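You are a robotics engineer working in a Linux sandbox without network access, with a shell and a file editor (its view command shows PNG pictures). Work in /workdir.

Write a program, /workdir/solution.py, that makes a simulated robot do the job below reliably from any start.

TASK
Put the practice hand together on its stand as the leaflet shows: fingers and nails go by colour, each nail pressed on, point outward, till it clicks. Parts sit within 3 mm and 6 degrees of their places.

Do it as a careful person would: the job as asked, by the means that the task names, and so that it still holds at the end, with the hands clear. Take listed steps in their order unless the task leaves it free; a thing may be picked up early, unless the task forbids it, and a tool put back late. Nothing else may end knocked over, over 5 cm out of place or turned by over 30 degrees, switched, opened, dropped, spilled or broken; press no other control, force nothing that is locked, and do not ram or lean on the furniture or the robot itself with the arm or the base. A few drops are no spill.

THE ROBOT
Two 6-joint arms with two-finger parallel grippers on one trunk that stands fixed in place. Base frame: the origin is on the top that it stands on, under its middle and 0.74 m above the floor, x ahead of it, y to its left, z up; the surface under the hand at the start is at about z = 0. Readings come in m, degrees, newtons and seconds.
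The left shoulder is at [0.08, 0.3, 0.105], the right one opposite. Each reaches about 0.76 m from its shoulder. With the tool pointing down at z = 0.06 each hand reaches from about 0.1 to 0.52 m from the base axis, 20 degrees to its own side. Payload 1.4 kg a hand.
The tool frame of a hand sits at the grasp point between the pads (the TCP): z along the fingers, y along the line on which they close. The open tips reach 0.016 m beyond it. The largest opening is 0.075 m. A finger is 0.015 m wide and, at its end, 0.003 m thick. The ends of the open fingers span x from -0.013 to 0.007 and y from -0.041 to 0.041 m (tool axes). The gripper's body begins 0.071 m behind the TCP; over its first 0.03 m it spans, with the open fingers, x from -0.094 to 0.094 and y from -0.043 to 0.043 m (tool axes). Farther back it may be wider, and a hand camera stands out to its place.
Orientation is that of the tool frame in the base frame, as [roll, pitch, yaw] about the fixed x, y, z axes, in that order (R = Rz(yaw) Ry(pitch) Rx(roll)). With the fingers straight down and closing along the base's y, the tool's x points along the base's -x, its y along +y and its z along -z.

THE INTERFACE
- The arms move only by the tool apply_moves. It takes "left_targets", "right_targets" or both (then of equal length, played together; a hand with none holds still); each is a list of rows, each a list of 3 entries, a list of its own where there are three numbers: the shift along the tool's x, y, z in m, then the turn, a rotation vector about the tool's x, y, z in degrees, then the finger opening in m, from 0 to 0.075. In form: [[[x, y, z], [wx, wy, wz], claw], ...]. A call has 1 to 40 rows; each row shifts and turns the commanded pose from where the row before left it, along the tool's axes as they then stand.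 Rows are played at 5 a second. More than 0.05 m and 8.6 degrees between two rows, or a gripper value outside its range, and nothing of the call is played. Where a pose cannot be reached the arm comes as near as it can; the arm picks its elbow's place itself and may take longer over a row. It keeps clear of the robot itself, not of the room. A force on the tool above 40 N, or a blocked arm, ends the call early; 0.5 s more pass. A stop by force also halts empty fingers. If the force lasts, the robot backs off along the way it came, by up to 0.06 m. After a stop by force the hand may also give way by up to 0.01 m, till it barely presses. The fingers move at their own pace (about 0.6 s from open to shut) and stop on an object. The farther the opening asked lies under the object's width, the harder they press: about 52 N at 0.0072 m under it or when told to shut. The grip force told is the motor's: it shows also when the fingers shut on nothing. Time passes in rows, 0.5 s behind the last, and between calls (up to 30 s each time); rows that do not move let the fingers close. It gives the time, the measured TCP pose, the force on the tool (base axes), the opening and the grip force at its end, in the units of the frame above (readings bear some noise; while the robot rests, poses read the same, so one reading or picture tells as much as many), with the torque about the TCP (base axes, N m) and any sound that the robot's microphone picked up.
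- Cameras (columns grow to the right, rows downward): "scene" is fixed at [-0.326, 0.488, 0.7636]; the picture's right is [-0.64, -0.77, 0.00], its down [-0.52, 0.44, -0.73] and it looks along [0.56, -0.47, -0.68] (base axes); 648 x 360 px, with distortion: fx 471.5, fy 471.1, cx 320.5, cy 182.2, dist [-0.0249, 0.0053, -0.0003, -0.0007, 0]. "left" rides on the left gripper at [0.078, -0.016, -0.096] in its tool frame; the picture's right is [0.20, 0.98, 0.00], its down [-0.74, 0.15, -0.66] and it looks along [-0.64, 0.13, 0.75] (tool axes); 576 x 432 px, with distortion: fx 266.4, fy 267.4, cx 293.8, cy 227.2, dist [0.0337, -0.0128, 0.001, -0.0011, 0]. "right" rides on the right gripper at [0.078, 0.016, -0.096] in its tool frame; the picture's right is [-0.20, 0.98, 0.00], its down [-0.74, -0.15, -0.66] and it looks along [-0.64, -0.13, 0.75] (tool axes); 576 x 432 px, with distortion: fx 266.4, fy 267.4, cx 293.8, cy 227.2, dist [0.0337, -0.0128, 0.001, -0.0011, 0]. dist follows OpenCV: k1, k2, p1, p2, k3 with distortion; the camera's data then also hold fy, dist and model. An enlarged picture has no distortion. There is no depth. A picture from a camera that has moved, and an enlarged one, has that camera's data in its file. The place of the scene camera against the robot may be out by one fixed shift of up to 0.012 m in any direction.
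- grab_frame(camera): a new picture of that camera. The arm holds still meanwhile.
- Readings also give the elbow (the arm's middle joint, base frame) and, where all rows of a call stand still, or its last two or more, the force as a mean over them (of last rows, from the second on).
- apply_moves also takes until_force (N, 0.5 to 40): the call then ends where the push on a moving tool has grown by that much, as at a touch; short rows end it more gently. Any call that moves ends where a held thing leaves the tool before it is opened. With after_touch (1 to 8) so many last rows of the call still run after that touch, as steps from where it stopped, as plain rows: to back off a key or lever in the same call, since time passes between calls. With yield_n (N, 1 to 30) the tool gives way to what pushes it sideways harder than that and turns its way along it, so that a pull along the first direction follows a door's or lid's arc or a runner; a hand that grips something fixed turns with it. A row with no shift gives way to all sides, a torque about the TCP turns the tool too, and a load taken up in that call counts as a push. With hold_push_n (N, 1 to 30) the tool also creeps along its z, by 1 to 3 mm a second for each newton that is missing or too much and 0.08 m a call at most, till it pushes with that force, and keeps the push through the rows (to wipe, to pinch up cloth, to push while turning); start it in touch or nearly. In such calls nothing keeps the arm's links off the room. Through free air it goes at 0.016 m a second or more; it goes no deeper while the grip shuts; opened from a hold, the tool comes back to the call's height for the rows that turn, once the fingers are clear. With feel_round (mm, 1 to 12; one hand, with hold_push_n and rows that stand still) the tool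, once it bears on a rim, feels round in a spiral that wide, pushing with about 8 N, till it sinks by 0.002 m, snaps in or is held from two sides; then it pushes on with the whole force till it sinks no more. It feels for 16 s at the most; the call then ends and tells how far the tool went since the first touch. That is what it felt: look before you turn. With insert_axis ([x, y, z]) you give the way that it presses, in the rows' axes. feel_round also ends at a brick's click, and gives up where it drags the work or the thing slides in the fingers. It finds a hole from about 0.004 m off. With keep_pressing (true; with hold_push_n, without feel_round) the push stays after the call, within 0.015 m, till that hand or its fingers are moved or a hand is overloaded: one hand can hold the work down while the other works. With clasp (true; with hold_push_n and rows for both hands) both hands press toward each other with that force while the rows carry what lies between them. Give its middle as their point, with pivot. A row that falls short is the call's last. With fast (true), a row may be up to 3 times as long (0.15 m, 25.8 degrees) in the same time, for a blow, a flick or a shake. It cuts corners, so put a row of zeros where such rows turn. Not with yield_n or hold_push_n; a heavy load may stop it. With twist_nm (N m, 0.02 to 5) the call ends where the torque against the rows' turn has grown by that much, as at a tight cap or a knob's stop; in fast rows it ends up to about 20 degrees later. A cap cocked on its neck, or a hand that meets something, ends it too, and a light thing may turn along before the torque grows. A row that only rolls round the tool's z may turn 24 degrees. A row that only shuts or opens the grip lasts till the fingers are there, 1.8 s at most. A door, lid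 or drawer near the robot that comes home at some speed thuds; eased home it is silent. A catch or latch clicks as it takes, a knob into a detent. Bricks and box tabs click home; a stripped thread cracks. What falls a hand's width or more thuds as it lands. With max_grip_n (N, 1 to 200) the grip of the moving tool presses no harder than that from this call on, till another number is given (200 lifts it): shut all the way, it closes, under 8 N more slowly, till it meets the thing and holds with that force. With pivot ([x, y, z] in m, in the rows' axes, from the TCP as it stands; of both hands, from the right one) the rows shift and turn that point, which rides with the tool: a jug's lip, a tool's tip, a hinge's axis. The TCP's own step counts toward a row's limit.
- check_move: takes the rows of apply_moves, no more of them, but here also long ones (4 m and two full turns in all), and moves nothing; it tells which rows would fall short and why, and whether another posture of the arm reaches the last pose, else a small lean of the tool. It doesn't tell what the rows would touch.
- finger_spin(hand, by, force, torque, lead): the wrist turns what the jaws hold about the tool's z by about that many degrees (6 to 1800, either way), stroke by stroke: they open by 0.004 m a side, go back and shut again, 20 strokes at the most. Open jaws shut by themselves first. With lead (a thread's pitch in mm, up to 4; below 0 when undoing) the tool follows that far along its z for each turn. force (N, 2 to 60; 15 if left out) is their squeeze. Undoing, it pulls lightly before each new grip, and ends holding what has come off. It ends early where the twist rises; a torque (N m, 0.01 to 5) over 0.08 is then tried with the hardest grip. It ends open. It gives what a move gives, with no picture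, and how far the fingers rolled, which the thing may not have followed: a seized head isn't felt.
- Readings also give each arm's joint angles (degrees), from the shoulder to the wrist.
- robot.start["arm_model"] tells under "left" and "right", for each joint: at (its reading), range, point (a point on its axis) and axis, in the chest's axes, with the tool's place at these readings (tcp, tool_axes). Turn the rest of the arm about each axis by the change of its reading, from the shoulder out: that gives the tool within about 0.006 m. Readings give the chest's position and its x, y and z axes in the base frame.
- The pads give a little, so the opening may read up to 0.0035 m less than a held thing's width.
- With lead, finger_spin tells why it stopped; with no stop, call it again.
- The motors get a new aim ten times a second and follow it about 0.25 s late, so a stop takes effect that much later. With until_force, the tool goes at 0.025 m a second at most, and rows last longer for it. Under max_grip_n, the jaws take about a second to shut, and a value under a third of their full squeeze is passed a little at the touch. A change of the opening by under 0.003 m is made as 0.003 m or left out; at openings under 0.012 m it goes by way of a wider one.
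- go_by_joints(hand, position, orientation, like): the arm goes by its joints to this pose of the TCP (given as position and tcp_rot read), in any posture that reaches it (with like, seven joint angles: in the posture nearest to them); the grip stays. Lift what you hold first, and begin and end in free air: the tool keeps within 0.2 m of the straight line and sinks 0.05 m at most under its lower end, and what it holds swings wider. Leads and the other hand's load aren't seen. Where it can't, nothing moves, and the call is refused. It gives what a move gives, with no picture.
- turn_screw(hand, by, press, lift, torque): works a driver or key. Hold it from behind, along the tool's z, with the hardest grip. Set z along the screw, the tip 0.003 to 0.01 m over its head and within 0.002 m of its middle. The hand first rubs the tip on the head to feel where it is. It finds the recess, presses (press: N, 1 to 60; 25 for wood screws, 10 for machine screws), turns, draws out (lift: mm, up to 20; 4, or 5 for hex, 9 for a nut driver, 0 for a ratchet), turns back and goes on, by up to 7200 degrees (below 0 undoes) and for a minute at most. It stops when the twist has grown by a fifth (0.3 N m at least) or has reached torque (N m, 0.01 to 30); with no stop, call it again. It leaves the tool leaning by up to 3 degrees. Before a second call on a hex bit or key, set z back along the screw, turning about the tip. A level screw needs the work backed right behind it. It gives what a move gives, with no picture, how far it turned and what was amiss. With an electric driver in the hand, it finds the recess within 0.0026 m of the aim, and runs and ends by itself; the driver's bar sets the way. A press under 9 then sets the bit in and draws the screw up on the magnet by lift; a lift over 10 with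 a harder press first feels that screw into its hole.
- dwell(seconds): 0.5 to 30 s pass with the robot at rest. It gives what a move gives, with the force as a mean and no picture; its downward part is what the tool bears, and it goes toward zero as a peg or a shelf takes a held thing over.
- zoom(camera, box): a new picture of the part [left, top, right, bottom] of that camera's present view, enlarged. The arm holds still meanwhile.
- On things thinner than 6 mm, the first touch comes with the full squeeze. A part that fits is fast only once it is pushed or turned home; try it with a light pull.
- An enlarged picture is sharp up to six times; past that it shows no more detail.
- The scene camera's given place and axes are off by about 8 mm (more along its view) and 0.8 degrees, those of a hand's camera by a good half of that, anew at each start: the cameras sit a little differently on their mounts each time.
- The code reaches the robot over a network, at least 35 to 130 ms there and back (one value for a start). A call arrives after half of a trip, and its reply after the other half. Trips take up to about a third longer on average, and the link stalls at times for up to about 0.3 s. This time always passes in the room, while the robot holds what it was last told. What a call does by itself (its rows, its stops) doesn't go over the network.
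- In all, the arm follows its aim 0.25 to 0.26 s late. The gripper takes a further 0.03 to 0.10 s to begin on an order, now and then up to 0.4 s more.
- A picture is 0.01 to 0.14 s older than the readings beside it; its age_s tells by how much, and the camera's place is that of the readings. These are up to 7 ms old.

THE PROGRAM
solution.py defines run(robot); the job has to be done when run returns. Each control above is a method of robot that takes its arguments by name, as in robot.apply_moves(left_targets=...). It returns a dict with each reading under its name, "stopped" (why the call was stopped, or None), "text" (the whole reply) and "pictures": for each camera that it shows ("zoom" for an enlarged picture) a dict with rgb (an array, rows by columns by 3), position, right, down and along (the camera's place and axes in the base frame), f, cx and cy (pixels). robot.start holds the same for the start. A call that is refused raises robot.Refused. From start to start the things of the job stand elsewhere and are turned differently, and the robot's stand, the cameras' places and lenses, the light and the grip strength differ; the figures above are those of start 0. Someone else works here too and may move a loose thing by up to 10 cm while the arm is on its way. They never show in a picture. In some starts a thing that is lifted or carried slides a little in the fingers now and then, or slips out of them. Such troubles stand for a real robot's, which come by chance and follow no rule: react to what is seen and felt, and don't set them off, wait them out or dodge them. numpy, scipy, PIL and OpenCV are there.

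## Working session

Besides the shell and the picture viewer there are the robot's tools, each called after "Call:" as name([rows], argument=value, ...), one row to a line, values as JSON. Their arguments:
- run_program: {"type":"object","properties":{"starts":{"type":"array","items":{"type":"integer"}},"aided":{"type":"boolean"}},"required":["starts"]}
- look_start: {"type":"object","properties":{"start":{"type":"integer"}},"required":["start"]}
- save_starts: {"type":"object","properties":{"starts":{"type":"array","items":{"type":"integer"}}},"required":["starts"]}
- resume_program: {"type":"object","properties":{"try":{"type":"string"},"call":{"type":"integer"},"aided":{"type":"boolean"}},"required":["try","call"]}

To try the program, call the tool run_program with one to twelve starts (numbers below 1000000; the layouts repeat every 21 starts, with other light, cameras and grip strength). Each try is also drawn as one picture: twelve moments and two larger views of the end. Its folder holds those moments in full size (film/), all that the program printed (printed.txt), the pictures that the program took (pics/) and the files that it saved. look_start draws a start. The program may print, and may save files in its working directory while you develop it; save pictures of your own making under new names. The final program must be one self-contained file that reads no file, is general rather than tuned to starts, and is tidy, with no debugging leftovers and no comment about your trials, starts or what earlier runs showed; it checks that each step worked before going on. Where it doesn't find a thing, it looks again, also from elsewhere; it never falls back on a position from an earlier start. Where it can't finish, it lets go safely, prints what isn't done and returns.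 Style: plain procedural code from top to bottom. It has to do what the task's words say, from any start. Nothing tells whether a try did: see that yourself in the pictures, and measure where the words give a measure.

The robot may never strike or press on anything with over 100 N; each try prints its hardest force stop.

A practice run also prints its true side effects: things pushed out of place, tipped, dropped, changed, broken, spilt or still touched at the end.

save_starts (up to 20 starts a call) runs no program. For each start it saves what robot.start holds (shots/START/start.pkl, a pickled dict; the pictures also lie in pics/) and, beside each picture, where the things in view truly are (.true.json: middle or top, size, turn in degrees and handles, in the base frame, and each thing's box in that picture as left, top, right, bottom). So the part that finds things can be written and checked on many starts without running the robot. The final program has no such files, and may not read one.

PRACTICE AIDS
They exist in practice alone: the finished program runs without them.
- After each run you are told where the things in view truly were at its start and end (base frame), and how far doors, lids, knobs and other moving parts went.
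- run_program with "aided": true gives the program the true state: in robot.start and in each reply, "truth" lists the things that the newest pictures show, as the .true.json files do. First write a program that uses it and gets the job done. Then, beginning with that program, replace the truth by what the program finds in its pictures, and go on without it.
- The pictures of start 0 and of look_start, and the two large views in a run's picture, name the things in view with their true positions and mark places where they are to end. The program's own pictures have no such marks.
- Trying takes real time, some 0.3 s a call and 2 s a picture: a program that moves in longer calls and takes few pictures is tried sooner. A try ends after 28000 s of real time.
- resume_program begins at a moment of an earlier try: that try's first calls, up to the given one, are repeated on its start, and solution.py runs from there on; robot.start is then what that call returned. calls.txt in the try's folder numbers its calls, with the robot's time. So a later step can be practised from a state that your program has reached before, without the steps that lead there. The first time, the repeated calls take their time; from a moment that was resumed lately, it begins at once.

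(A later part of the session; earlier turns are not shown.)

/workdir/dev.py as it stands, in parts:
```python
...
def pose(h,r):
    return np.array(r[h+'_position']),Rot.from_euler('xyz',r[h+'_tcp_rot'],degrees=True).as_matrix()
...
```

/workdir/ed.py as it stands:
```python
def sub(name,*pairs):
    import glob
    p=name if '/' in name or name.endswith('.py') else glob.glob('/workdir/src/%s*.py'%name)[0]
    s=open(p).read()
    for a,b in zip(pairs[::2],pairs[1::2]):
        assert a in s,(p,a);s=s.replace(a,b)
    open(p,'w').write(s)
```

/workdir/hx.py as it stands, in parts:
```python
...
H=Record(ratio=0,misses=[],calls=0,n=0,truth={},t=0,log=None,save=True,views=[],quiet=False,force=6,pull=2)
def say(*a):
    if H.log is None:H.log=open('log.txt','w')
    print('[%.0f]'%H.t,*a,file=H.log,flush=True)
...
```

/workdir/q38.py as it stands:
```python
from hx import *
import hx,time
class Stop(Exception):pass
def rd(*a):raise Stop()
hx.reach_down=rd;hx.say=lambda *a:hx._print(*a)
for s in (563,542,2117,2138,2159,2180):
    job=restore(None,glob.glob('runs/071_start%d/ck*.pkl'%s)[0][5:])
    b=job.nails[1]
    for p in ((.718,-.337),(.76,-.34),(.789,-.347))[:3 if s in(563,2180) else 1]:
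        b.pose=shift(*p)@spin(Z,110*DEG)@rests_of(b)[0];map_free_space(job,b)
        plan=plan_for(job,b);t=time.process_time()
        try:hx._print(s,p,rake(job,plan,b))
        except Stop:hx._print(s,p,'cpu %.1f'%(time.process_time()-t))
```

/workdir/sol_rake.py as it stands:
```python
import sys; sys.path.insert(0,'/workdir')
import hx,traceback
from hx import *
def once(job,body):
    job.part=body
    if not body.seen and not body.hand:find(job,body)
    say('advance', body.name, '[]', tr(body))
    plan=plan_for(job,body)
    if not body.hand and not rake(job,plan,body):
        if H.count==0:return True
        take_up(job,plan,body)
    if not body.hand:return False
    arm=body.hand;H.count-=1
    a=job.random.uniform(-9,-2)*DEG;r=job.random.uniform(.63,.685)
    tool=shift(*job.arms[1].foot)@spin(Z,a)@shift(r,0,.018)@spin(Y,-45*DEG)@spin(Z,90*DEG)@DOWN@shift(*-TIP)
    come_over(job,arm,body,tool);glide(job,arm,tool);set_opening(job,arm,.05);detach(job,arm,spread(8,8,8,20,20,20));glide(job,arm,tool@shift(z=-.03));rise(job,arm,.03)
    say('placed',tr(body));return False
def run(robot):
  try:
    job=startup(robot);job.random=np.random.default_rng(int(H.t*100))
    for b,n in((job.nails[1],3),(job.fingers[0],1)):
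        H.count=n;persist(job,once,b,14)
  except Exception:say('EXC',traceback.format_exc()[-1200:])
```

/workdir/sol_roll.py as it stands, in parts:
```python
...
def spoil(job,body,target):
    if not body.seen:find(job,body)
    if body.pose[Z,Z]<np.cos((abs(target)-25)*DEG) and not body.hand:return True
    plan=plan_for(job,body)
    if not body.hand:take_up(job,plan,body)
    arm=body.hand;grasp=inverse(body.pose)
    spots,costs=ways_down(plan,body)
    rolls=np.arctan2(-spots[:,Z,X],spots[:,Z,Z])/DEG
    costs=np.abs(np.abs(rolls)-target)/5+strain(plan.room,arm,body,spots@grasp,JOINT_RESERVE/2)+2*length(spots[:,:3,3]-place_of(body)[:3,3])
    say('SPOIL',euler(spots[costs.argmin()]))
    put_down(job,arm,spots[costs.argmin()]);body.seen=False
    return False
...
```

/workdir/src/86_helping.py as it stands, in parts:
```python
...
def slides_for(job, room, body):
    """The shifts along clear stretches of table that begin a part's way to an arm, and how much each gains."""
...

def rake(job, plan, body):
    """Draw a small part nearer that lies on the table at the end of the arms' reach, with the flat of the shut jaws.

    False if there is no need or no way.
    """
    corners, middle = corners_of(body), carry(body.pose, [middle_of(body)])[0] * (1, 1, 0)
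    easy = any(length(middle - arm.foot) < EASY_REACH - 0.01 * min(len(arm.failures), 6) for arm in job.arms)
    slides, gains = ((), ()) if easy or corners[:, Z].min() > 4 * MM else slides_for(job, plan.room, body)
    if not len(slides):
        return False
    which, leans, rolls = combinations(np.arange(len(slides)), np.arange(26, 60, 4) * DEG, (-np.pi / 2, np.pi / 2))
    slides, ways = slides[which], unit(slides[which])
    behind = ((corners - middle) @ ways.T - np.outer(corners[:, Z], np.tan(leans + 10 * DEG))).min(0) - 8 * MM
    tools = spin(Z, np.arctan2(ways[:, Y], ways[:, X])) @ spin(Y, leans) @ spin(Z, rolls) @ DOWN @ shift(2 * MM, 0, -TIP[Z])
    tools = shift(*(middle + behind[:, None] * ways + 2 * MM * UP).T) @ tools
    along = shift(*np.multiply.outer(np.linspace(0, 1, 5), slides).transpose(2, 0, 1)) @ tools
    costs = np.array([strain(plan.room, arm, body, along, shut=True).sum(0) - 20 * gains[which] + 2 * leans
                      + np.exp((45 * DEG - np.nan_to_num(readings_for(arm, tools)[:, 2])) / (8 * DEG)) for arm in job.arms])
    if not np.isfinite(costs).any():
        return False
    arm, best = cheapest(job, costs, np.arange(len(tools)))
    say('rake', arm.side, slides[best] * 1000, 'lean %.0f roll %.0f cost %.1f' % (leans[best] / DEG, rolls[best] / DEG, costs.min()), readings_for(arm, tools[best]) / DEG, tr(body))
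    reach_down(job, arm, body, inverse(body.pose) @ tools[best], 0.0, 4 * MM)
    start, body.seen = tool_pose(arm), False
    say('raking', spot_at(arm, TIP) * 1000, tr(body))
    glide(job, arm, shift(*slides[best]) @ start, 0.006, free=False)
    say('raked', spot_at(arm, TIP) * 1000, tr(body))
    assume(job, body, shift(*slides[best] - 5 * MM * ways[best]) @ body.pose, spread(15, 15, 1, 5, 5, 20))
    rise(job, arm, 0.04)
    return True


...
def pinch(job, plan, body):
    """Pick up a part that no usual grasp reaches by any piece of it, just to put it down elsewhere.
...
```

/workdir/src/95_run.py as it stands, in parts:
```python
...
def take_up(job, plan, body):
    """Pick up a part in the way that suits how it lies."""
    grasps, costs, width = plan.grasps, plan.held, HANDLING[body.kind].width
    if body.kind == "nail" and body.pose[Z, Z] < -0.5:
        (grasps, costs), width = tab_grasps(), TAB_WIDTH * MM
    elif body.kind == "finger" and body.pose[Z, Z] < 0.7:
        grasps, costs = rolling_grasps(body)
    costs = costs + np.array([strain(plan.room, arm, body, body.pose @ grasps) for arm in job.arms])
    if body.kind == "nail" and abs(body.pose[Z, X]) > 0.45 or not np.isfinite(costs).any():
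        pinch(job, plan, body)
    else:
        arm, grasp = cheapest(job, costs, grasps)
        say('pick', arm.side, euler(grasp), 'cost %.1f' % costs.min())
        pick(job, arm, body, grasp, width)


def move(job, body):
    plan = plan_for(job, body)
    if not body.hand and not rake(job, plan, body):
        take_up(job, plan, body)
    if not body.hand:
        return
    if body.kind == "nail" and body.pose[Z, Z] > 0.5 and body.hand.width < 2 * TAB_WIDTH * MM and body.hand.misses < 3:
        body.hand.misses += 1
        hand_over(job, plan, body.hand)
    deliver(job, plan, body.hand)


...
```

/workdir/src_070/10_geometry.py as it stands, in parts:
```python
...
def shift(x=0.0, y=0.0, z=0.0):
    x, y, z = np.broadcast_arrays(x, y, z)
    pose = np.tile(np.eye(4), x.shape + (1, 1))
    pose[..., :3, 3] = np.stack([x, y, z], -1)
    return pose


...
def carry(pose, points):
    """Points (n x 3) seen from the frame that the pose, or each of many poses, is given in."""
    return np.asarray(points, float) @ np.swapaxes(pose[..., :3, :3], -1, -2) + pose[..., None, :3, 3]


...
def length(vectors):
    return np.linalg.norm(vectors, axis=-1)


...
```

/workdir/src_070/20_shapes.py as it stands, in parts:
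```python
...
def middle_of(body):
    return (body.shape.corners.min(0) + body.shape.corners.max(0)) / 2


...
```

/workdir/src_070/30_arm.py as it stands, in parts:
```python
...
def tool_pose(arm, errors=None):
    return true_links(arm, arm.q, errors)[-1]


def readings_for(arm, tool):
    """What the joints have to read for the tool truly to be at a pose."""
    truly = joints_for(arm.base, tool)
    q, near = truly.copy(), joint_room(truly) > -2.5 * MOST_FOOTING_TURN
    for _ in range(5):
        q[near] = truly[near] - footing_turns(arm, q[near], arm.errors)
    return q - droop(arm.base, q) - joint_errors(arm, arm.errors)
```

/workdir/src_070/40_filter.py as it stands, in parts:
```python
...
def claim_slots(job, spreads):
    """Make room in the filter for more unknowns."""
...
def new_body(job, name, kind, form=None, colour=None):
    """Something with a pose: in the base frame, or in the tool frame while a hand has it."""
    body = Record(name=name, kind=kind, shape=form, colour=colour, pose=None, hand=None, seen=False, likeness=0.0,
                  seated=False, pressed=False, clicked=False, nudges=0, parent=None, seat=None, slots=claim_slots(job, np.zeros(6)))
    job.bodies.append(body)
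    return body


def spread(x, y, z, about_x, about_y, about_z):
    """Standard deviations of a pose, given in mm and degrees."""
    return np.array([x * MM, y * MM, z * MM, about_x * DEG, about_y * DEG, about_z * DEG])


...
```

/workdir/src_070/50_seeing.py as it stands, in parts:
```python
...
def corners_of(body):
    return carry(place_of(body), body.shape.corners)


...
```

Call:
run_program(starts=[563,542,2117,2138,2159,2180], aided=true)

```text
start 563: the program ran to its end; ended at 683 s after 369 calls; force stops 0; side effects: none; picture: runs/072_start563/film.png
truly, at the start (base frame, m): hand stand middle [0.398, -0.196, 0.015], turned 134.0 degrees; practice palm middle [0.243, -0.004, 0.011], turned -39.0 degrees; red ball thumb middle [0.53, -0.506, 0.008], turned 168.0 degrees; yellow ball finger middle [0.313, -0.398, 0.008], turned 168.0 degrees; green ball finger middle [0.484, -0.632, 0.008], turned 143.0 degrees; blue ball finger middle [0.357, -0.492, 0.008], turned 47.0 degrees; purple ball finger middle [0.438, -0.459, 0.008], turned 156.0 degrees; red almond nail middle [0.532, -0.329, 0.02], turned 135.0 degrees; yellow almond nail middle [0.718, -0.337, 0.006], turned 110.0 degrees; green almond nail middle [0.484, -0.392, 0.006], turned 169.0 degrees; blue almond nail middle [0.599, -0.219, 0.006], turned -139.0 degrees; purple almond nail middle [0.564, -0.445, 0.006], turned -130.0 degrees; leaflet middle [0.556, 0.057, 0.133], turned -44.0 degrees; cotton bud pot middle [0.065, 0.631, 0.048], turned -45.0 degrees
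truly, at the end (base frame, m): hand stand middle [0.398, -0.196, 0.015], turned 134.0 degrees; practice palm middle [0.243, -0.004, 0.011], turned -39.0 degrees; red ball thumb middle [0.704, -0.355, 0.008], turned -11.0 degrees; yellow ball finger middle [0.313, -0.398, 0.008], turned 168.0 degrees; green ball finger middle [0.484, -0.632, 0.008], turned 143.0 degrees; blue ball finger middle [0.357, -0.492, 0.008], turned 47.0 degrees; purple ball finger middle [0.438, -0.459, 0.008], turned 156.0 degrees; red almond nail middle [0.532, -0.329, 0.02], turned 135.0 degrees; yellow almond nail middle [0.679, -0.397, 0.005], turned 146.0 degrees; green almond nail middle [0.484, -0.392, 0.006], turned 169.0 degrees; blue almond nail middle [0.599, -0.219, 0.006], turned -139.0 degrees; purple almond nail middle [0.564, -0.445, 0.006], turned -130.0 degrees; tip holder middle [0.567, -0.359, 0.01], turned 135.0 degrees; tall glass middle [1.017, -0.324, 0.075], turned -45.0 degrees; art brush middle [1.018, -0.304, 0.125], turned 50.0 degrees; art brush middle [1.031, -0.306, 0.126], turned 53.0 degrees

start 542: the program ran to its end; ended at 543 s after 325 calls; force stops 0; side effects: none; picture: runs/072_start542/film.png
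truly, at the start (base frame, m): hand stand middle [0.398, -0.196, 0.015], turned 134.0 degrees; practice palm middle [0.243, -0.004, 0.011], turned -39.0 degrees; red ball thumb middle [0.53, -0.506, 0.008], turned 168.0 degrees; yellow ball finger middle [0.313, -0.398, 0.008], turned 168.0 degrees; green ball finger middle [0.484, -0.632, 0.008], turned 143.0 degrees; blue ball finger middle [0.357, -0.492, 0.008], turned 47.0 degrees; purple ball finger middle [0.438, -0.459, 0.008], turned 156.0 degrees; red almond nail middle [0.532, -0.329, 0.02], turned 135.0 degrees; yellow almond nail middle [0.718, -0.337, 0.006], turned 110.0 degrees; green almond nail middle [0.484, -0.392, 0.006], turned 169.0 degrees; blue almond nail middle [0.599, -0.219, 0.006], turned -139.0 degrees; purple almond nail middle [0.564, -0.445, 0.006], turned -130.0 degrees; leaflet middle [0.556, 0.057, 0.133], turned -44.0 degrees; cotton bud pot middle [0.065, 0.631, 0.048], turned -45.0 degrees
truly, at the end (base frame, m): hand stand middle [0.398, -0.196, 0.015], turned 134.0 degrees; practice palm middle [0.243, -0.004, 0.011], turned -39.0 degrees; red ball thumb middle [0.645, -0.339, 0.008], turned -25.0 degrees; yellow ball finger middle [0.313, -0.398, 0.008], turned 168.0 degrees; green ball finger middle [0.484, -0.632, 0.008], turned 143.0 degrees; blue ball finger middle [0.357, -0.492, 0.008], turned 47.0 degrees; purple ball finger middle [0.438, -0.459, 0.008], turned 156.0 degrees; red almond nail middle [0.532, -0.329, 0.02], turned 135.0 degrees; yellow almond nail middle [0.793, -0.337, 0.006], turned 95.0 degrees; green almond nail middle [0.484, -0.392, 0.006], turned 169.0 degrees; blue almond nail middle [0.599, -0.219, 0.006], turned -139.0 degrees; purple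 almond nail middle [0.564, -0.445, 0.006], turned -130.0 degrees; tip holder middle [0.567, -0.359, 0.01], turned 135.0 degrees; leaflet middle [0.556, 0.057, 0.133], turned -44.0 degrees; art brush middle [1.018, -0.304, 0.125], turned 50.0 degrees; tall glass middle [1.017, -0.324, 0.075], turned -45.0 degrees

start 2117: the program ran to its end; ended at 638 s after 350 calls; force stops 0; side effects: none; picture: runs/072_start2117/film.png
truly, at the start (base frame, m): hand stand middle [0.398, -0.196, 0.015], turned 134.0 degrees; practice palm middle [0.243, -0.004, 0.011], turned -39.0 degrees; red ball thumb middle [0.53, -0.506, 0.008], turned 168.0 degrees; yellow ball finger middle [0.313, -0.398, 0.008], turned 168.0 degrees; green ball finger middle [0.484, -0.632, 0.008], turned 143.0 degrees; blue ball finger middle [0.357, -0.492, 0.008], turned 47.0 degrees; purple ball finger middle [0.438, -0.459, 0.008], turned 156.0 degrees; red almond nail middle [0.532, -0.329, 0.02], turned 135.0 degrees; yellow almond nail middle [0.718, -0.337, 0.006], turned 110.0 degrees; green almond nail middle [0.484, -0.392, 0.006], turned 169.0 degrees; blue almond nail middle [0.599, -0.219, 0.006], turned -139.0 degrees; purple almond nail middle [0.564, -0.445, 0.006], turned -130.0 degrees; leaflet middle [0.556, 0.057, 0.133], turned -44.0 degrees; cotton bud pot middle [0.065, 0.631, 0.048], turned -45.0 degrees
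truly, at the end (base frame, m): hand stand middle [0.398, -0.196, 0.015], turned 134.0 degrees; practice palm middle [0.243, -0.004, 0.011], turned -39.0 degrees; red ball thumb middle [0.638, -0.323, 0.008], turned -17.0 degrees; yellow ball finger middle [0.313, -0.398, 0.008], turned 168.0 degrees; green ball finger middle [0.484, -0.632, 0.008], turned 143.0 degrees; blue ball finger middle [0.357, -0.492, 0.008], turned 47.0 degrees; purple ball finger middle [0.438, -0.459, 0.008], turned 156.0 degrees; red almond nail middle [0.532, -0.329, 0.02], turned 135.0 degrees; yellow almond nail middle [0.698, -0.408, 0.006], turned 101.0 degrees; green almond nail middle [0.484, -0.392, 0.006], turned 169.0 degrees; purple almond nail middle [0.564, -0.445, 0.006], turned -130.0 degrees; tip holder middle [0.567, -0.359, 0.01], turned 135.0 degrees; leaflet middle [0.556, 0.057, 0.133], turned -44.0 degrees; art brush middle [1.018, -0.304, 0.125], turned 50.0 degrees; tall glass middle [1.017, -0.324, 0.075], turned -45.0 degrees; art brush middle [1.031, -0.306, 0.126], turned 53.0 degrees

start 2138: the program ran to its end; ended at 760 s after 409 calls; force stops 0; side effects: none; picture: runs/072_start2138/film.png
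truly, at the start (base frame, m): hand stand middle [0.398, -0.196, 0.015], turned 134.0 degrees; practice palm middle [0.243, -0.004, 0.011], turned -39.0 degrees; red ball thumb middle [0.53, -0.506, 0.008], turned 168.0 degrees; yellow ball finger middle [0.313, -0.398, 0.008], turned 168.0 degrees; green ball finger middle [0.484, -0.632, 0.008], turned 143.0 degrees; blue ball finger middle [0.357, -0.492, 0.008], turned 47.0 degrees; purple ball finger middle [0.438, -0.459, 0.008], turned 156.0 degrees; red almond nail middle [0.532, -0.329, 0.02], turned 135.0 degrees; yellow almond nail middle [0.718, -0.337, 0.006], turned 110.0 degrees; green almond nail middle [0.484, -0.392, 0.006], turned 169.0 degrees; blue almond nail middle [0.599, -0.219, 0.006], turned -139.0 degrees; purple almond nail middle [0.564, -0.445, 0.006], turned -130.0 degrees; leaflet middle [0.556, 0.057, 0.133], turned -44.0 degrees; cotton bud pot middle [0.065, 0.631, 0.048], turned -45.0 degrees
truly, at the end (base frame, m): hand stand middle [0.398, -0.196, 0.015], turned 134.0 degrees; practice palm middle [0.243, -0.004, 0.011], turned -39.0 degrees; red ball thumb middle [0.653, -0.331, 0.008], turned 155.0 degrees; yellow ball finger middle [0.313, -0.398, 0.008], turned 168.0 degrees; green ball finger middle [0.484, -0.632, 0.008], turned 143.0 degrees; blue ball finger middle [0.357, -0.492, 0.008], turned 47.0 degrees; purple ball finger middle [0.438, -0.459, 0.008], turned 156.0 degrees; red almond nail middle [0.532, -0.329, 0.02], turned 135.0 degrees; yellow almond nail middle [0.739, -0.342, 0.006], turned -38.0 degrees; green almond nail middle [0.484, -0.392, 0.006], turned 169.0 degrees; blue almond nail middle [0.599, -0.219, 0.006], turned -139.0 degrees; purple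 almond nail middle [0.564, -0.445, 0.006], turned -130.0 degrees; tip holder middle [0.567, -0.359, 0.01], turned 135.0 degrees; leaflet middle [0.556, 0.057, 0.133], turned -44.0 degrees

start 2159: the program ran to its end; ended at 685 s after 355 calls; force stops 0; side effects: none; picture: runs/072_start2159/film.png
truly, at the start (base frame, m): hand stand middle [0.398, -0.196, 0.015], turned 134.0 degrees; practice palm middle [0.243, -0.004, 0.011], turned -39.0 degrees; red ball thumb middle [0.53, -0.506, 0.008], turned 168.0 degrees; yellow ball finger middle [0.313, -0.398, 0.008], turned 168.0 degrees; green ball finger middle [0.484, -0.632, 0.008], turned 143.0 degrees; blue ball finger middle [0.357, -0.492, 0.008], turned 47.0 degrees; purple ball finger middle [0.438, -0.459, 0.008], turned 156.0 degrees; red almond nail middle [0.532, -0.329, 0.02], turned 135.0 degrees; yellow almond nail middle [0.718, -0.337, 0.006], turned 110.0 degrees; green almond nail middle [0.484, -0.392, 0.006], turned 169.0 degrees; blue almond nail middle [0.599, -0.219, 0.006], turned -139.0 degrees; purple almond nail middle [0.564, -0.445, 0.006], turned -130.0 degrees; leaflet middle [0.556, 0.057, 0.133], turned -44.0 degrees
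truly, at the end (base frame, m): hand stand middle [0.398, -0.196, 0.015], turned 134.0 degrees; practice palm middle [0.243, -0.004, 0.011], turned -39.0 degrees; red ball thumb middle [0.716, -0.359, 0.009], turned -112.0 degrees; yellow ball finger middle [0.313, -0.398, 0.008], turned 168.0 degrees; green ball finger middle [0.484, -0.632, 0.008], turned 143.0 degrees; blue ball finger middle [0.357, -0.492, 0.008], turned 47.0 degrees; purple ball finger middle [0.438, -0.459, 0.008], turned 156.0 degrees; red almond nail middle [0.532, -0.329, 0.02], turned 135.0 degrees; yellow almond nail middle [0.691, -0.351, 0.005], turned -60.0 degrees; green almond nail middle [0.484, -0.392, 0.006], turned 169.0 degrees; purple almond nail middle [0.564, -0.445, 0.006], turned -130.0 degrees; tip holder middle [0.567, -0.359, 0.01], turned 135.0 degrees; art brush middle [1.018, -0.304, 0.125], turned 50.0 degrees; tall glass middle [1.017, -0.324, 0.075], turned -45.0 degrees; art brush middle [1.031, -0.306, 0.126], turned 53.0 degrees; leaflet middle [0.556, 0.057, 0.133], turned -44.0 degrees

start 2180: the program ran to its end; ended at 676 s after 376 calls; force stops 0; side effects: none; picture: runs/072_start2180/film.png
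truly, at the start (base frame, m): hand stand middle [0.398, -0.196, 0.015], turned 134.0 degrees; practice palm middle [0.243, -0.004, 0.011], turned -39.0 degrees; red ball thumb middle [0.53, -0.506, 0.008], turned 168.0 degrees; yellow ball finger middle [0.313, -0.398, 0.008], turned 168.0 degrees; green ball finger middle [0.484, -0.632, 0.008], turned 143.0 degrees; blue ball finger middle [0.357, -0.492, 0.008], turned 47.0 degrees; purple ball finger middle [0.438, -0.459, 0.008], turned 156.0 degrees; red almond nail middle [0.532, -0.329, 0.02], turned 135.0 degrees; yellow almond nail middle [0.718, -0.337, 0.006], turned 110.0 degrees; green almond nail middle [0.484, -0.392, 0.006], turned 169.0 degrees; blue almond nail middle [0.599, -0.219, 0.006], turned -139.0 degrees; purple almond nail middle [0.564, -0.445, 0.006], turned -130.0 degrees; leaflet middle [0.556, 0.057, 0.133], turned -44.0 degrees; cotton bud pot middle [0.065, 0.631, 0.048], turned -45.0 degrees
truly, at the end (base frame, m): hand stand middle [0.398, -0.196, 0.015], turned 134.0 degrees; practice palm middle [0.243, -0.004, 0.011], turned -39.0 degrees; red ball thumb middle [0.674, -0.364, 0.008], turned 165.0 degrees; yellow ball finger middle [0.313, -0.398, 0.008], turned 168.0 degrees; green ball finger middle [0.484, -0.632, 0.008], turned 143.0 degrees; blue ball finger middle [0.357, -0.492, 0.008], turned 47.0 degrees; purple ball finger middle [0.438, -0.459, 0.008], turned 156.0 degrees; red almond nail middle [0.532, -0.33, 0.02], turned 135.0 degrees; yellow almond nail middle [0.62, -0.336, 0.005], turned -174.0 degrees; green almond nail middle [0.484, -0.392, 0.006], turned 169.0 degrees; purple almond nail middle [0.564, -0.445, 0.006], turned -130.0 degrees;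 tip holder middle [0.567, -0.36, 0.01], turned 135.0 degrees; tall glass middle [1.017, -0.324, 0.075], turned -45.0 degrees; art brush middle [1.018, -0.304, 0.125], turned 50.0 degrees; art brush middle [1.031, -0.306, 0.126], turned 53.0 degrees; art brush middle [1.036, -0.334, 0.126], turned -27.0 degrees
```

```bash
cd /workdir && cp release_7.py solution.py; for s in 563 542 2117 2138 2159 2180; do echo "== $s"; sed -n '/CHECKPOINT/,$p' runs/072_start$s/log.txt | grep -a "pinch\|rak\|SETBACK\|EXC\|STOPPED\|Error" | sed 's/  */ /g; s/\.[0-9]*//g; s/\[ /[/g; s/\(rake .*cost.*\) T.*/\1/' | cut -c1-90 | head -22; done
```

```text
== 563
[124] rake right [-59 -5 0 ] lean 54 roll -90 cost 2 [-0 64 53 8 -4 -93]
[140] raking [769 -335 2] T [718 -337 6] yaw 110 tilt 24
[143] raked [716 -335 14] T [701 -340 6] yaw 115 tilt 24
[154] rake right [-112 41 0 ] lean 46 roll 90 cost 2 [-4 60 56 19 10 100]
[170] raking [740 -350 1] T [701 -341 6] yaw 115 tilt 24
[174] raked [630 -313 3] T [691 -321 5] yaw 106 tilt 42
[187] rake right [-115 31 0 ] lean 42 roll 90 cost 1 [-4 59 55 24 7 98 ]
[211] raking [725 -327 1] T [691 -321 5] yaw 106 tilt 42
[216] raked [613 -293 3] T [671 -336 5] yaw -150 tilt 42
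[226] rake right [-58 15 0 ] lean 38 roll 90 cost 1 [-5 55 60 27 5 97 ]
[246] raking [701 -342 4] T [671 -336 5] yaw -150 tilt 42
[249] raked [643 -331 3] T [663 -318 5] yaw 143 tilt 42
[262] rake right [-77 20 0 ] lean 34 roll 90 cost 1 [-4 55 57 34 6 98]
[282] raking [690 -321 1] T [663 -318 5] yaw 143 tilt 42
[285] raked [617 -307 2] T [599 -304 5] yaw 164 tilt 42
[296] pinch right merit 1 opening 38 [-4 0 11 179 1 -169] [[-1 0 2]]
[347] rake right [-39 -3 0 ] lean 54 roll -90 cost 2 [-5 67 49 10 -8 -96]
[367] raking [772 -384 3] T [729 -387 5] yaw -85 tilt 42
[369] raked [732 -387 3] T [696 -396 5] yaw -74 tilt 42
[389] rake right [-52 30 0] lean 46 roll 90 cost 2 [-8 58 59 19 15 104]
[413] raking [727 -410 2] T [696 -396 5] yaw -74 tilt 42
[416] raked [678 -380 6] T [675 -395 5] yaw -49 tilt 42
== 542
[117] rake right [-78 -13 0 ] lean 50 roll -90 cost 2 [-1 61 56 12 -8 -97]
[135] raking [754 -331 -1] T [718 -337 6] yaw 110 tilt 23
[138] raked [677 -345 -1] T [694 -343 6] yaw 113 tilt 24
[148] rake right [-112 41 0 ] lean 42 roll 90 cost 1 [-5 58 57 24 10 101 ]
[162] raking [724 -346 1] T [694 -343 6] yaw 113 tilt 24
[167] raked [617 -309 4] T [604 -312 5] yaw 160 tilt 42
[178] pinch right merit 1 opening 43 [-5 0 11 179 2 -164] [[-1 0 2]]
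[219] rake right [-79 -7 0 ] lean 50 roll -90 cost 2 [-1 62 54 13 -4 -93]
[239] raking [757 -342 0] T [719 -344 5] yaw -87 tilt 42
[242] raked [677 -346 2] T [672 -366 5] yaw -50 tilt 42
[253] rake right [-37 13 0 ] lean 38 roll 90 cost 1 [-8 54 61 27 7 99]
[264] raking [699 -369 0] T [672 -366 5] yaw -50 tilt 42
[266] raked [662 -363 2] T [646 -361 5] yaw -24 tilt 42
[278] pinch right merit 1 opening 39 [-9 -0 6 2 -0 107] [[-1 0 2]]
[327] pinch right merit -3 opening 21 [8 -16 -4 25 -63 -15] [[3 -9 0]]
[327] SETBACK the yellow nail is out of reach
[327] pinch right merit -3 opening 21 [12 -14 -4 21 -59 -10 ] [[8 -7 0]]
[327] SETBACK the yellow nail is out of reach
[327] pinch right merit -3 opening 21 [8 -16 -4 24 -63 -15] [[3 -9 0]]
[327] SETBACK the yellow nail is out of reach
[327] pinch right merit -3 opening 21 [7 -14 -4 23 -62 -15] [[3 -7 0]]
[327] SETBACK the yellow nail is out of reach
== 2117
[122] rake right [-79 -7 0 ] lean 54 roll -90 cost 2 [-0 60 61 4 -4 -93]
[141] raking [756 -330 2] T [718 -337 6] yaw 110 tilt 24
[145] raked [675 -334 -0] T [696 -340 6] yaw 119 tilt 24
[156] rake right [-96 25 0 ] lean 46 roll 90 cost 1 [-5 56 62 15 6 96]
[171] raking [728 -342 3 ] T [696 -340 6] yaw 119 tilt 24
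[175] raked [632 -321 -1] T [668 -317 5] yaw 120 tilt 42
[187] rake right [-77 20 0 ] lean 34 roll 90 cost 1 [-4 55 57 34 6 99]
[213] raking [694 -318 3] T [668 -317 5] yaw 120 tilt 42
[216] raked [620 -298 9] T [611 -315 5] yaw -176 tilt 42
[224] pinch right merit 1 opening 40 [-5 0 11 -179 0 -164] [[-1 0 2]]
[268] rake right [-39 -3 0 ] lean 58 roll -90 cost 3 [-8 69 48 5 -11 -97 ]
[286] raking [784 -409 1 ] T [743 -415 6] yaw 95 tilt 170
[288] raked [750 -410 9] T [735 -416 6] yaw 97 tilt 170
[303] rake right [-39 6 0 ] lean 58 roll -90 cost 3 [-5 70 46 5 4 -87]
[325] raking [776 -418 3] T [735 -416 6] yaw 97 tilt 169
[327] raked [742 -415 12] T [730 -416 6] yaw 98 tilt 170
[339] rake right [-38 10 0 ] lean 58 roll -90 cost 3 [-4 70 46 6 9 -84]
[361] raking [770 -425 2] T [730 -416 6] yaw 98 tilt 170
[363] raked [738 -418 12] T [728 -416 6] yaw 98 tilt 171
[375] rake right [-37 13 0 ] lean 58 roll -90 cost 3 [-3 72 42 9 14 -80]
[396] raking [766 -427 1] T [728 -416 6] yaw 98 tilt 170
[398] raked [735 -414 10] T [722 -411 6] yaw 100 tilt 170
== 2138
[168] rake right [-79 -7 0 ] lean 54 roll -90 cost 2 [-0 63 56 7 -4 -93]
[183] raking [765 -337 1] T [718 -337 6] yaw 110 tilt 24
[187] raked [690 -338 5] T [697 -342 6] yaw 116 tilt 24
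[197] rake right [-112 41 0 ] lean 46 roll 90 cost 1 [-5 58 59 17 11 100 ]
[211] raking [736 -349 4] T [697 -342 6] yaw 116 tilt 24
[216] raked [622 -310 5] T [674 -336 5] yaw 161 tilt 42
[227] rake right [-77 20 0 ] lean 38 roll 90 cost 1 [-5 54 61 27 5 96]
[247] raking [701 -339 1] T [674 -336 5] yaw 161 tilt 42
[250] raked [629 -321 8 ] T [619 -320 5] yaw 160 tilt 42
[260] pinch right merit 1 opening 39 [10 0 6 179 1 110] [[1 -0 2]]
[314] rake right [-39 -6 0 ] lean 58 roll -90 cost 4 [-4 73 40 9 -12 -98]
[327] raking [799 -366 1] T [750 -372 5] yaw -80 tilt 42
[329] raked [760 -370 4] T [722 -380 5] yaw -68 tilt 42
[342] rake right [-59 -5 0 ] lean 54 roll -90 cost 2 [-4 64 55 7 -7 -96]
[363] raking [766 -378 4] T [722 -380 5] yaw -68 tilt 42
[366] raked [706 -384 4] T [698 -406 5] yaw -21 tilt 42
[387] rake right [-76 64 0 ] lean 58 roll -90 cost 5 [0 74 36 19 33 -66]
[406] raking [731 -434 3] T [697 -406 5] yaw -21 tilt 42
[410] raked [657 -374 10] T [659 -350 5] yaw -49 tilt 42
[421] rake right [-56 20 0 ] lean 34 roll 90 cost 1 [-6 54 60 33 7 100]
[435] raking [686 -355 1] T [659 -350 5] yaw -49 tilt 42
[438] raked [634 -338 8] T [619 -340 5] yaw -22 tilt 42
== 2159
[131] rake right [-78 -13 0 ] lean 54 roll -90 cost 2 [-1 63 56 7 -9 -96]
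[150] raking [765 -330 2] T [718 -337 6] yaw 110 tilt 24
[153] raked [692 -341 12 ] T [696 -343 6] yaw 117 tilt 24
[165] rake right [-112 41 0 ] lean 46 roll 90 cost 1 [-5 58 59 17 10 100]
[181] raking [734 -353 0] T [696 -343 6] yaw 117 tilt 24
[185] raked [622 -314 2 ] T [681 -319 5] yaw 113 tilt 42
[198] rake right [-96 25 0 ] lean 42 roll 90 cost 1 [-4 55 63 21 7 98]
[221] raking [714 -324 2] T [681 -319 5] yaw 113 tilt 42
[225] raked [617 -296 2] T [633 -332 5] yaw -171 tilt 42
[238] pinch right merit 1 opening 40 [-4 0 11 179 0 -166] [[-1 0 2]]
[283] rake right [-94 34 0 ] lean 46 roll 90 cost 2 [-7 62 51 21 9 98]
[297] raking [744 -374 2 ] T [710 -366 5] yaw -83 tilt 42
[301] raked [650 -344 2] T [680 -370 5] yaw -43 tilt 42
[314] rake right [-38 10 0 ] lean 42 roll 90 cost 1 [-9 55 62 20 4 94]
[338] raking [710 -374 1] T [680 -370 5] yaw -43 tilt 42
[341] raked [677 -362 10] T [663 -371 5] yaw -21 tilt 42
[352] rake right [-49 34 0 ] lean 50 roll -90 cost 2 [2 61 56 20 28 -63]
[369] raking [691 -391 3] T [663 -371 5] yaw -21 tilt 42
[372] raked [645 -356 9] T [638 -343 5] yaw -41 tilt 42
[386] pinch right merit 1 opening 44 [2 0 11 -1 -0 -179] [[1 0 2]]
[438] rake right [-78 -13 0 ] lean 54 roll -90 cost 2 [-1 65 53 8 -9 -96]
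[460] raking [771 -332 1] T [721 -341 6] yaw 87 tilt 23
== 2180
[116] rake right [-79 -7 0 ] lean 54 roll -90 cost 2 [-0 63 55 7 -4 -92]
[131] raking [768 -333 0] T [718 -337 6] yaw 110 tilt 24
[134] raked [696 -339 13 ] T [690 -340 6] yaw 112 tilt 1
[145] rake right [-77 20 0 ] lean 42 roll 90 cost 1 [-5 57 58 23 6 97 ]
[159] raking [722 -342 0] T [690 -340 6] yaw 112 tilt 0
[162] raked [649 -325 2] T [627 -326 5] yaw 163 tilt 42
[173] pinch right merit 1 opening 42 [-4 0 11 178 1 -170 ] [[-1 0 2]]
[218] rake right [-39 -3 0 ] lean 58 roll -90 cost 3 [-4 70 46 6 -7 -94]
[242] raking [790 -373 2] T [743 -378 5] yaw -87 tilt 42
[244] raked [754 -376 4] T [717 -381 5] yaw -84 tilt 42
[263] rake right [-40 0 0] lean 54 roll -90 cost 2 [-3 62 58 5 -2 -92 ]
[282] raking [758 -381 1] T [716 -381 5] yaw -84 tilt 42
[284] raked [721 -378 2] T [681 -387 5] yaw -72 tilt 42
[296] rake right [-61 51 0 ] lean 58 roll -90 cost 2 [1 67 49 13 35 -64 ]
[314] raking [713 -411 5] T [681 -387 5] yaw -72 tilt 42
[317] raked [656 -361 14] T [652 -365 6] yaw -60 tilt 12
[327] pinch right merit 1 opening 39 [-0 0 12 173 2 -177] [[0 -0 2]]
[349] SETBACK something is in the way of the right hand
[350] rake right [-107 90 0 ] lean 50 roll -90 cost 2 [4 60 57 23 33 -57]
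[361] raking [677 -380 4] T [650 -362 5] yaw -60 tilt 42
[366] raked [573 -291 9] T [560 -288 5] yaw -53 tilt 42
[373] pinch right merit 1 opening 35 [5 -0 10 -0 0 -154] [[0 0 2]]
```

```bash
cd /workdir && for s in 563 542 2117 2138 2159 2180; do echo "== $s"; sed -n '/advance red finger/,$p' runs/072_start$s/log.txt | grep -a "pinch\|rak\|SETBACK\|EXC\|STOPPED\|Error\|placed" | sed 's/  */ /g; s/\.[0-9]*//g; s/\[ /[/g; s/\(rake .*cost.*\) T.*/\1/' | cut -c1-80 | head -9; done; grep -ah "SETBACK" runs/072_*/log.txt | cut -d' ' -f2- | sort | uniq -c
```

```text
== 563
[681] placed T [704 -355 8] yaw -11 tilt 0
== 542
[386] placed T [731 -366 8] yaw -13 tilt 0
[388] rake right [-59 -5 0 ] lean 58 roll -90 cost 2 [-3 68 50 4 -6 -94]
[400] raking [787 -362 3] T [731 -366 8] yaw -13 tilt 0
[403] raked [732 -368 15 ] T [719 -368 8] yaw -12 tilt 0
[407] rake right [-39 -3 0 ] lean 54 roll -90 cost 2 [-3 64 54 7 -6 -95]
[418] raking [768 -363 1] T [719 -368 8] yaw -12 tilt 0
[420] raked [734 -360 10] T [710 -367 8] yaw -10 tilt 0
[423] rake right [-39 -3 0 ] lean 50 roll -90 cost 2 [-3 61 56 12 -6 -95]
[438] raking [752 -364 1] T [710 -367 8] yaw -10 tilt 0
== 2117
[584] placed T [691 -348 8] yaw -8 tilt 0
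[586] rake right [-75 27 0 ] lean 46 roll 90 cost 1 [-5 57 61 16 10 100 ]
[605] raking [732 -355 2] T [691 -348 8] yaw -8 tilt 0
[608] raked [666 -332 16] T [661 -335 8] yaw -14 tilt 0
[612] rake right [-52 30 0] lean 50 roll -90 cost 2 [5 61 56 19 27 -65]
[628] raking [702 -354 1] T [661 -335 8] yaw -14 tilt 0
[631] raked [658 -326 11] T [638 -323 8] yaw -17 tilt 0
== 2138
[707] placed T [702 -354 8] yaw -17 tilt 0
[709] rake right [-72 33 0 ] lean 42 roll 90 cost 2 [-5 62 49 28 13 104]
[731] raking [736 -365 1] T [702 -354 8] yaw -17 tilt 0
[734] raked [665 -333 5] T [673 -339 9] yaw 66 tilt 90
[740] rake right [-56 20 0 ] lean 38 roll 90 cost 1 [-5 55 59 28 9 101]
[754] raking [708 -344 1 ] T [673 -339 9] yaw 66 tilt 90
[756] raked [662 -329 15] T [650 -330 9] yaw 154 tilt 162
== 2159
[682] placed T [716 -359 9] yaw -112 tilt 90
== 2180
[614] placed T [712 -372 8] yaw -12 tilt 0
[616] rake right [-39 3 0 ] lean 50 roll -90 cost 2 [-1 64 51 15 3 -88]
[628] raking [754 -374 1] T [712 -372 8] yaw -12 tilt 0
[630] raked [721 -374 13] T [705 -372 8] yaw -11 tilt 0
[634] rake right [-38 10 0 ] lean 46 roll 90 cost 2 [-8 62 52 20 5 94]
[651] raking [743 -374 1] T [705 -372 8] yaw -11 tilt 0
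[653] raked [710 -370 14] T [692 -370 11] yaw -24 tilt 71
[657] rake right [-37 13 0 ] lean 46 roll 90 cost 2 [-8 58 59 17 9 98]
[670] raking [734 -374 1] T [689 -368 9] yaw 78 tilt 90
      2 SETBACK something is in the way of the right hand
      1 SETBACK the jaws missed the yellow nail
      2 SETBACK the right arm cannot reach
      8 SETBACK the yellow nail is out of reach
```

```bash
cd /workdir && python3 - <<'E'
from ed import sub
sub('95','''    if not body.hand and not rake(job, plan, body):
''','''    if not body.hand:
''','''    """Pick up a part in the way that suits how it lies."""''','''    """Pick up a part in the way that suits how it lies, or first bring it nearer."""''',
'''    if body.kind == "nail" and abs(body.pose[Z, X]) > 0.45 or not np.isfinite(costs).any():
        pinch(job, plan, body)
''','''    awkward = body.kind == "nail" and abs(body.pose[Z, X]) > 0.45 or not np.isfinite(costs).any()
    if (awkward or any(len(arm.failures) > 1 for arm in job.arms)) and lies_far_out(job, body) and rake(job, plan, body):
        return
    if awkward:
        pinch(job, plan, body)
''')
sub('86','''def rake(job, plan, body):
    """Draw a small part nearer that lies on the table at the end of the arms' reach, with the flat of the shut jaws.

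    False if there is no need or no way.
    """
    corners, middle = corners_of(body), carry(body.pose, [middle_of(body)])[0] * (1, 1, 0)
    easy = any(length(middle - arm.foot) < EASY_REACH - 0.01 * min(len(arm.failures), 6) for arm in job.arms)
    slides, gains = ((), ()) if easy or corners[:, Z].min() > 4 * MM else slides_for(job, plan.room, body)
    if not len(slides):
        return False
''','''def lies_far_out(job, body):
    """Whether a small part lies on the table at the end of the arms' reach. Setbacks draw that line in, and strokes push it out."""
    beyond = min(length((body.pose[:3, 3] - arm.foot)[:2]) - EASY_REACH + 0.01 * min(len(arm.failures), 6) for arm in job.arms)
    return body is not job.palm and corners_of(body)[:, Z].min() < 4 * MM and beyond > 4 * MM * body.strokes


def rake(job, plan, body):
    """Draw a part nearer by a stroke with the flat of the shut jaws; false if no arm can.

    The more they lean, the sooner they ride over it. The straighter the elbow, the less the arm does as it is told.
    """
    corners, middle = corners_of(body), carry(body.pose, [middle_of(body)])[0] * (1, 1, 0)
    slides, gains = slides_for(job, plan.room, body)
    if not len(slides):
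        return False
''','''np.arange(26, 60, 4) * DEG''','''np.arange(22, 60, 3) * DEG''',''').min(0) - 8 * MM''',''').min(0) - 6 * MM''',
'''- 20 * gains[which] + 2 * leans
                      + np.exp((45 * DEG - np.nan_to_num(readings_for(arm, tools)[:, 2])) / (8 * DEG))''',
'''- 30 * gains[which] + 7 * leans
                      + np.exp((38 * DEG - np.nan_to_num(readings_for(arm, tools)[:, 2])) / (6 * DEG))''',
'''    start, body.seen = tool_pose(arm), False
    say('raking''','''    start, body.seen, body.strokes = tool_pose(arm), False, body.strokes + 1
    say('raking''',
'''shift(*slides[best] - 5 * MM * ways[best]) @ body.pose, spread(15, 15, 1, 5, 5, 20))''','''shift(*slides[best] / 2) @ body.pose, spread(20, 20, 1, 5, 5, 20))''')
sub('40','''clicked=False, nudges=0, parent=None, seat=None, slots=claim_slots(job, np.zeros(6)))''','''clicked=False, nudges=0, strokes=0, parent=None, seat=None,
                  slots=claim_slots(job, np.zeros(6)))''')
sub('sol_rake.py','''    if not body.hand and not rake(job,plan,body):
        if H.count==0:return True
        take_up(job,plan,body)
    if not body.hand:return False
''','''    if not body.hand:take_up(job,plan,body)
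    if not body.hand:return False
    if H.count==0:return True
''','((job.nails[1],3),(job.fingers[0],1))','((job.nails[1],3),)','once,b,14','once,b,20')
E
python3 q38.py 2>&1 | head -4; cp sol_rake.py solution.py
```

```text
rake right [-150.4   54.7    0. ] lean 46 roll 90 cost 5.8 [ -4.9  65.5  45.5  24.6  11.2 100.6] T [ 718. -337.    6.] yaw 110 tilt 24
563 (0.718, -0.337) cpu 0.2
563 (0.76, -0.34) False
563 (0.789, -0.347) False
```

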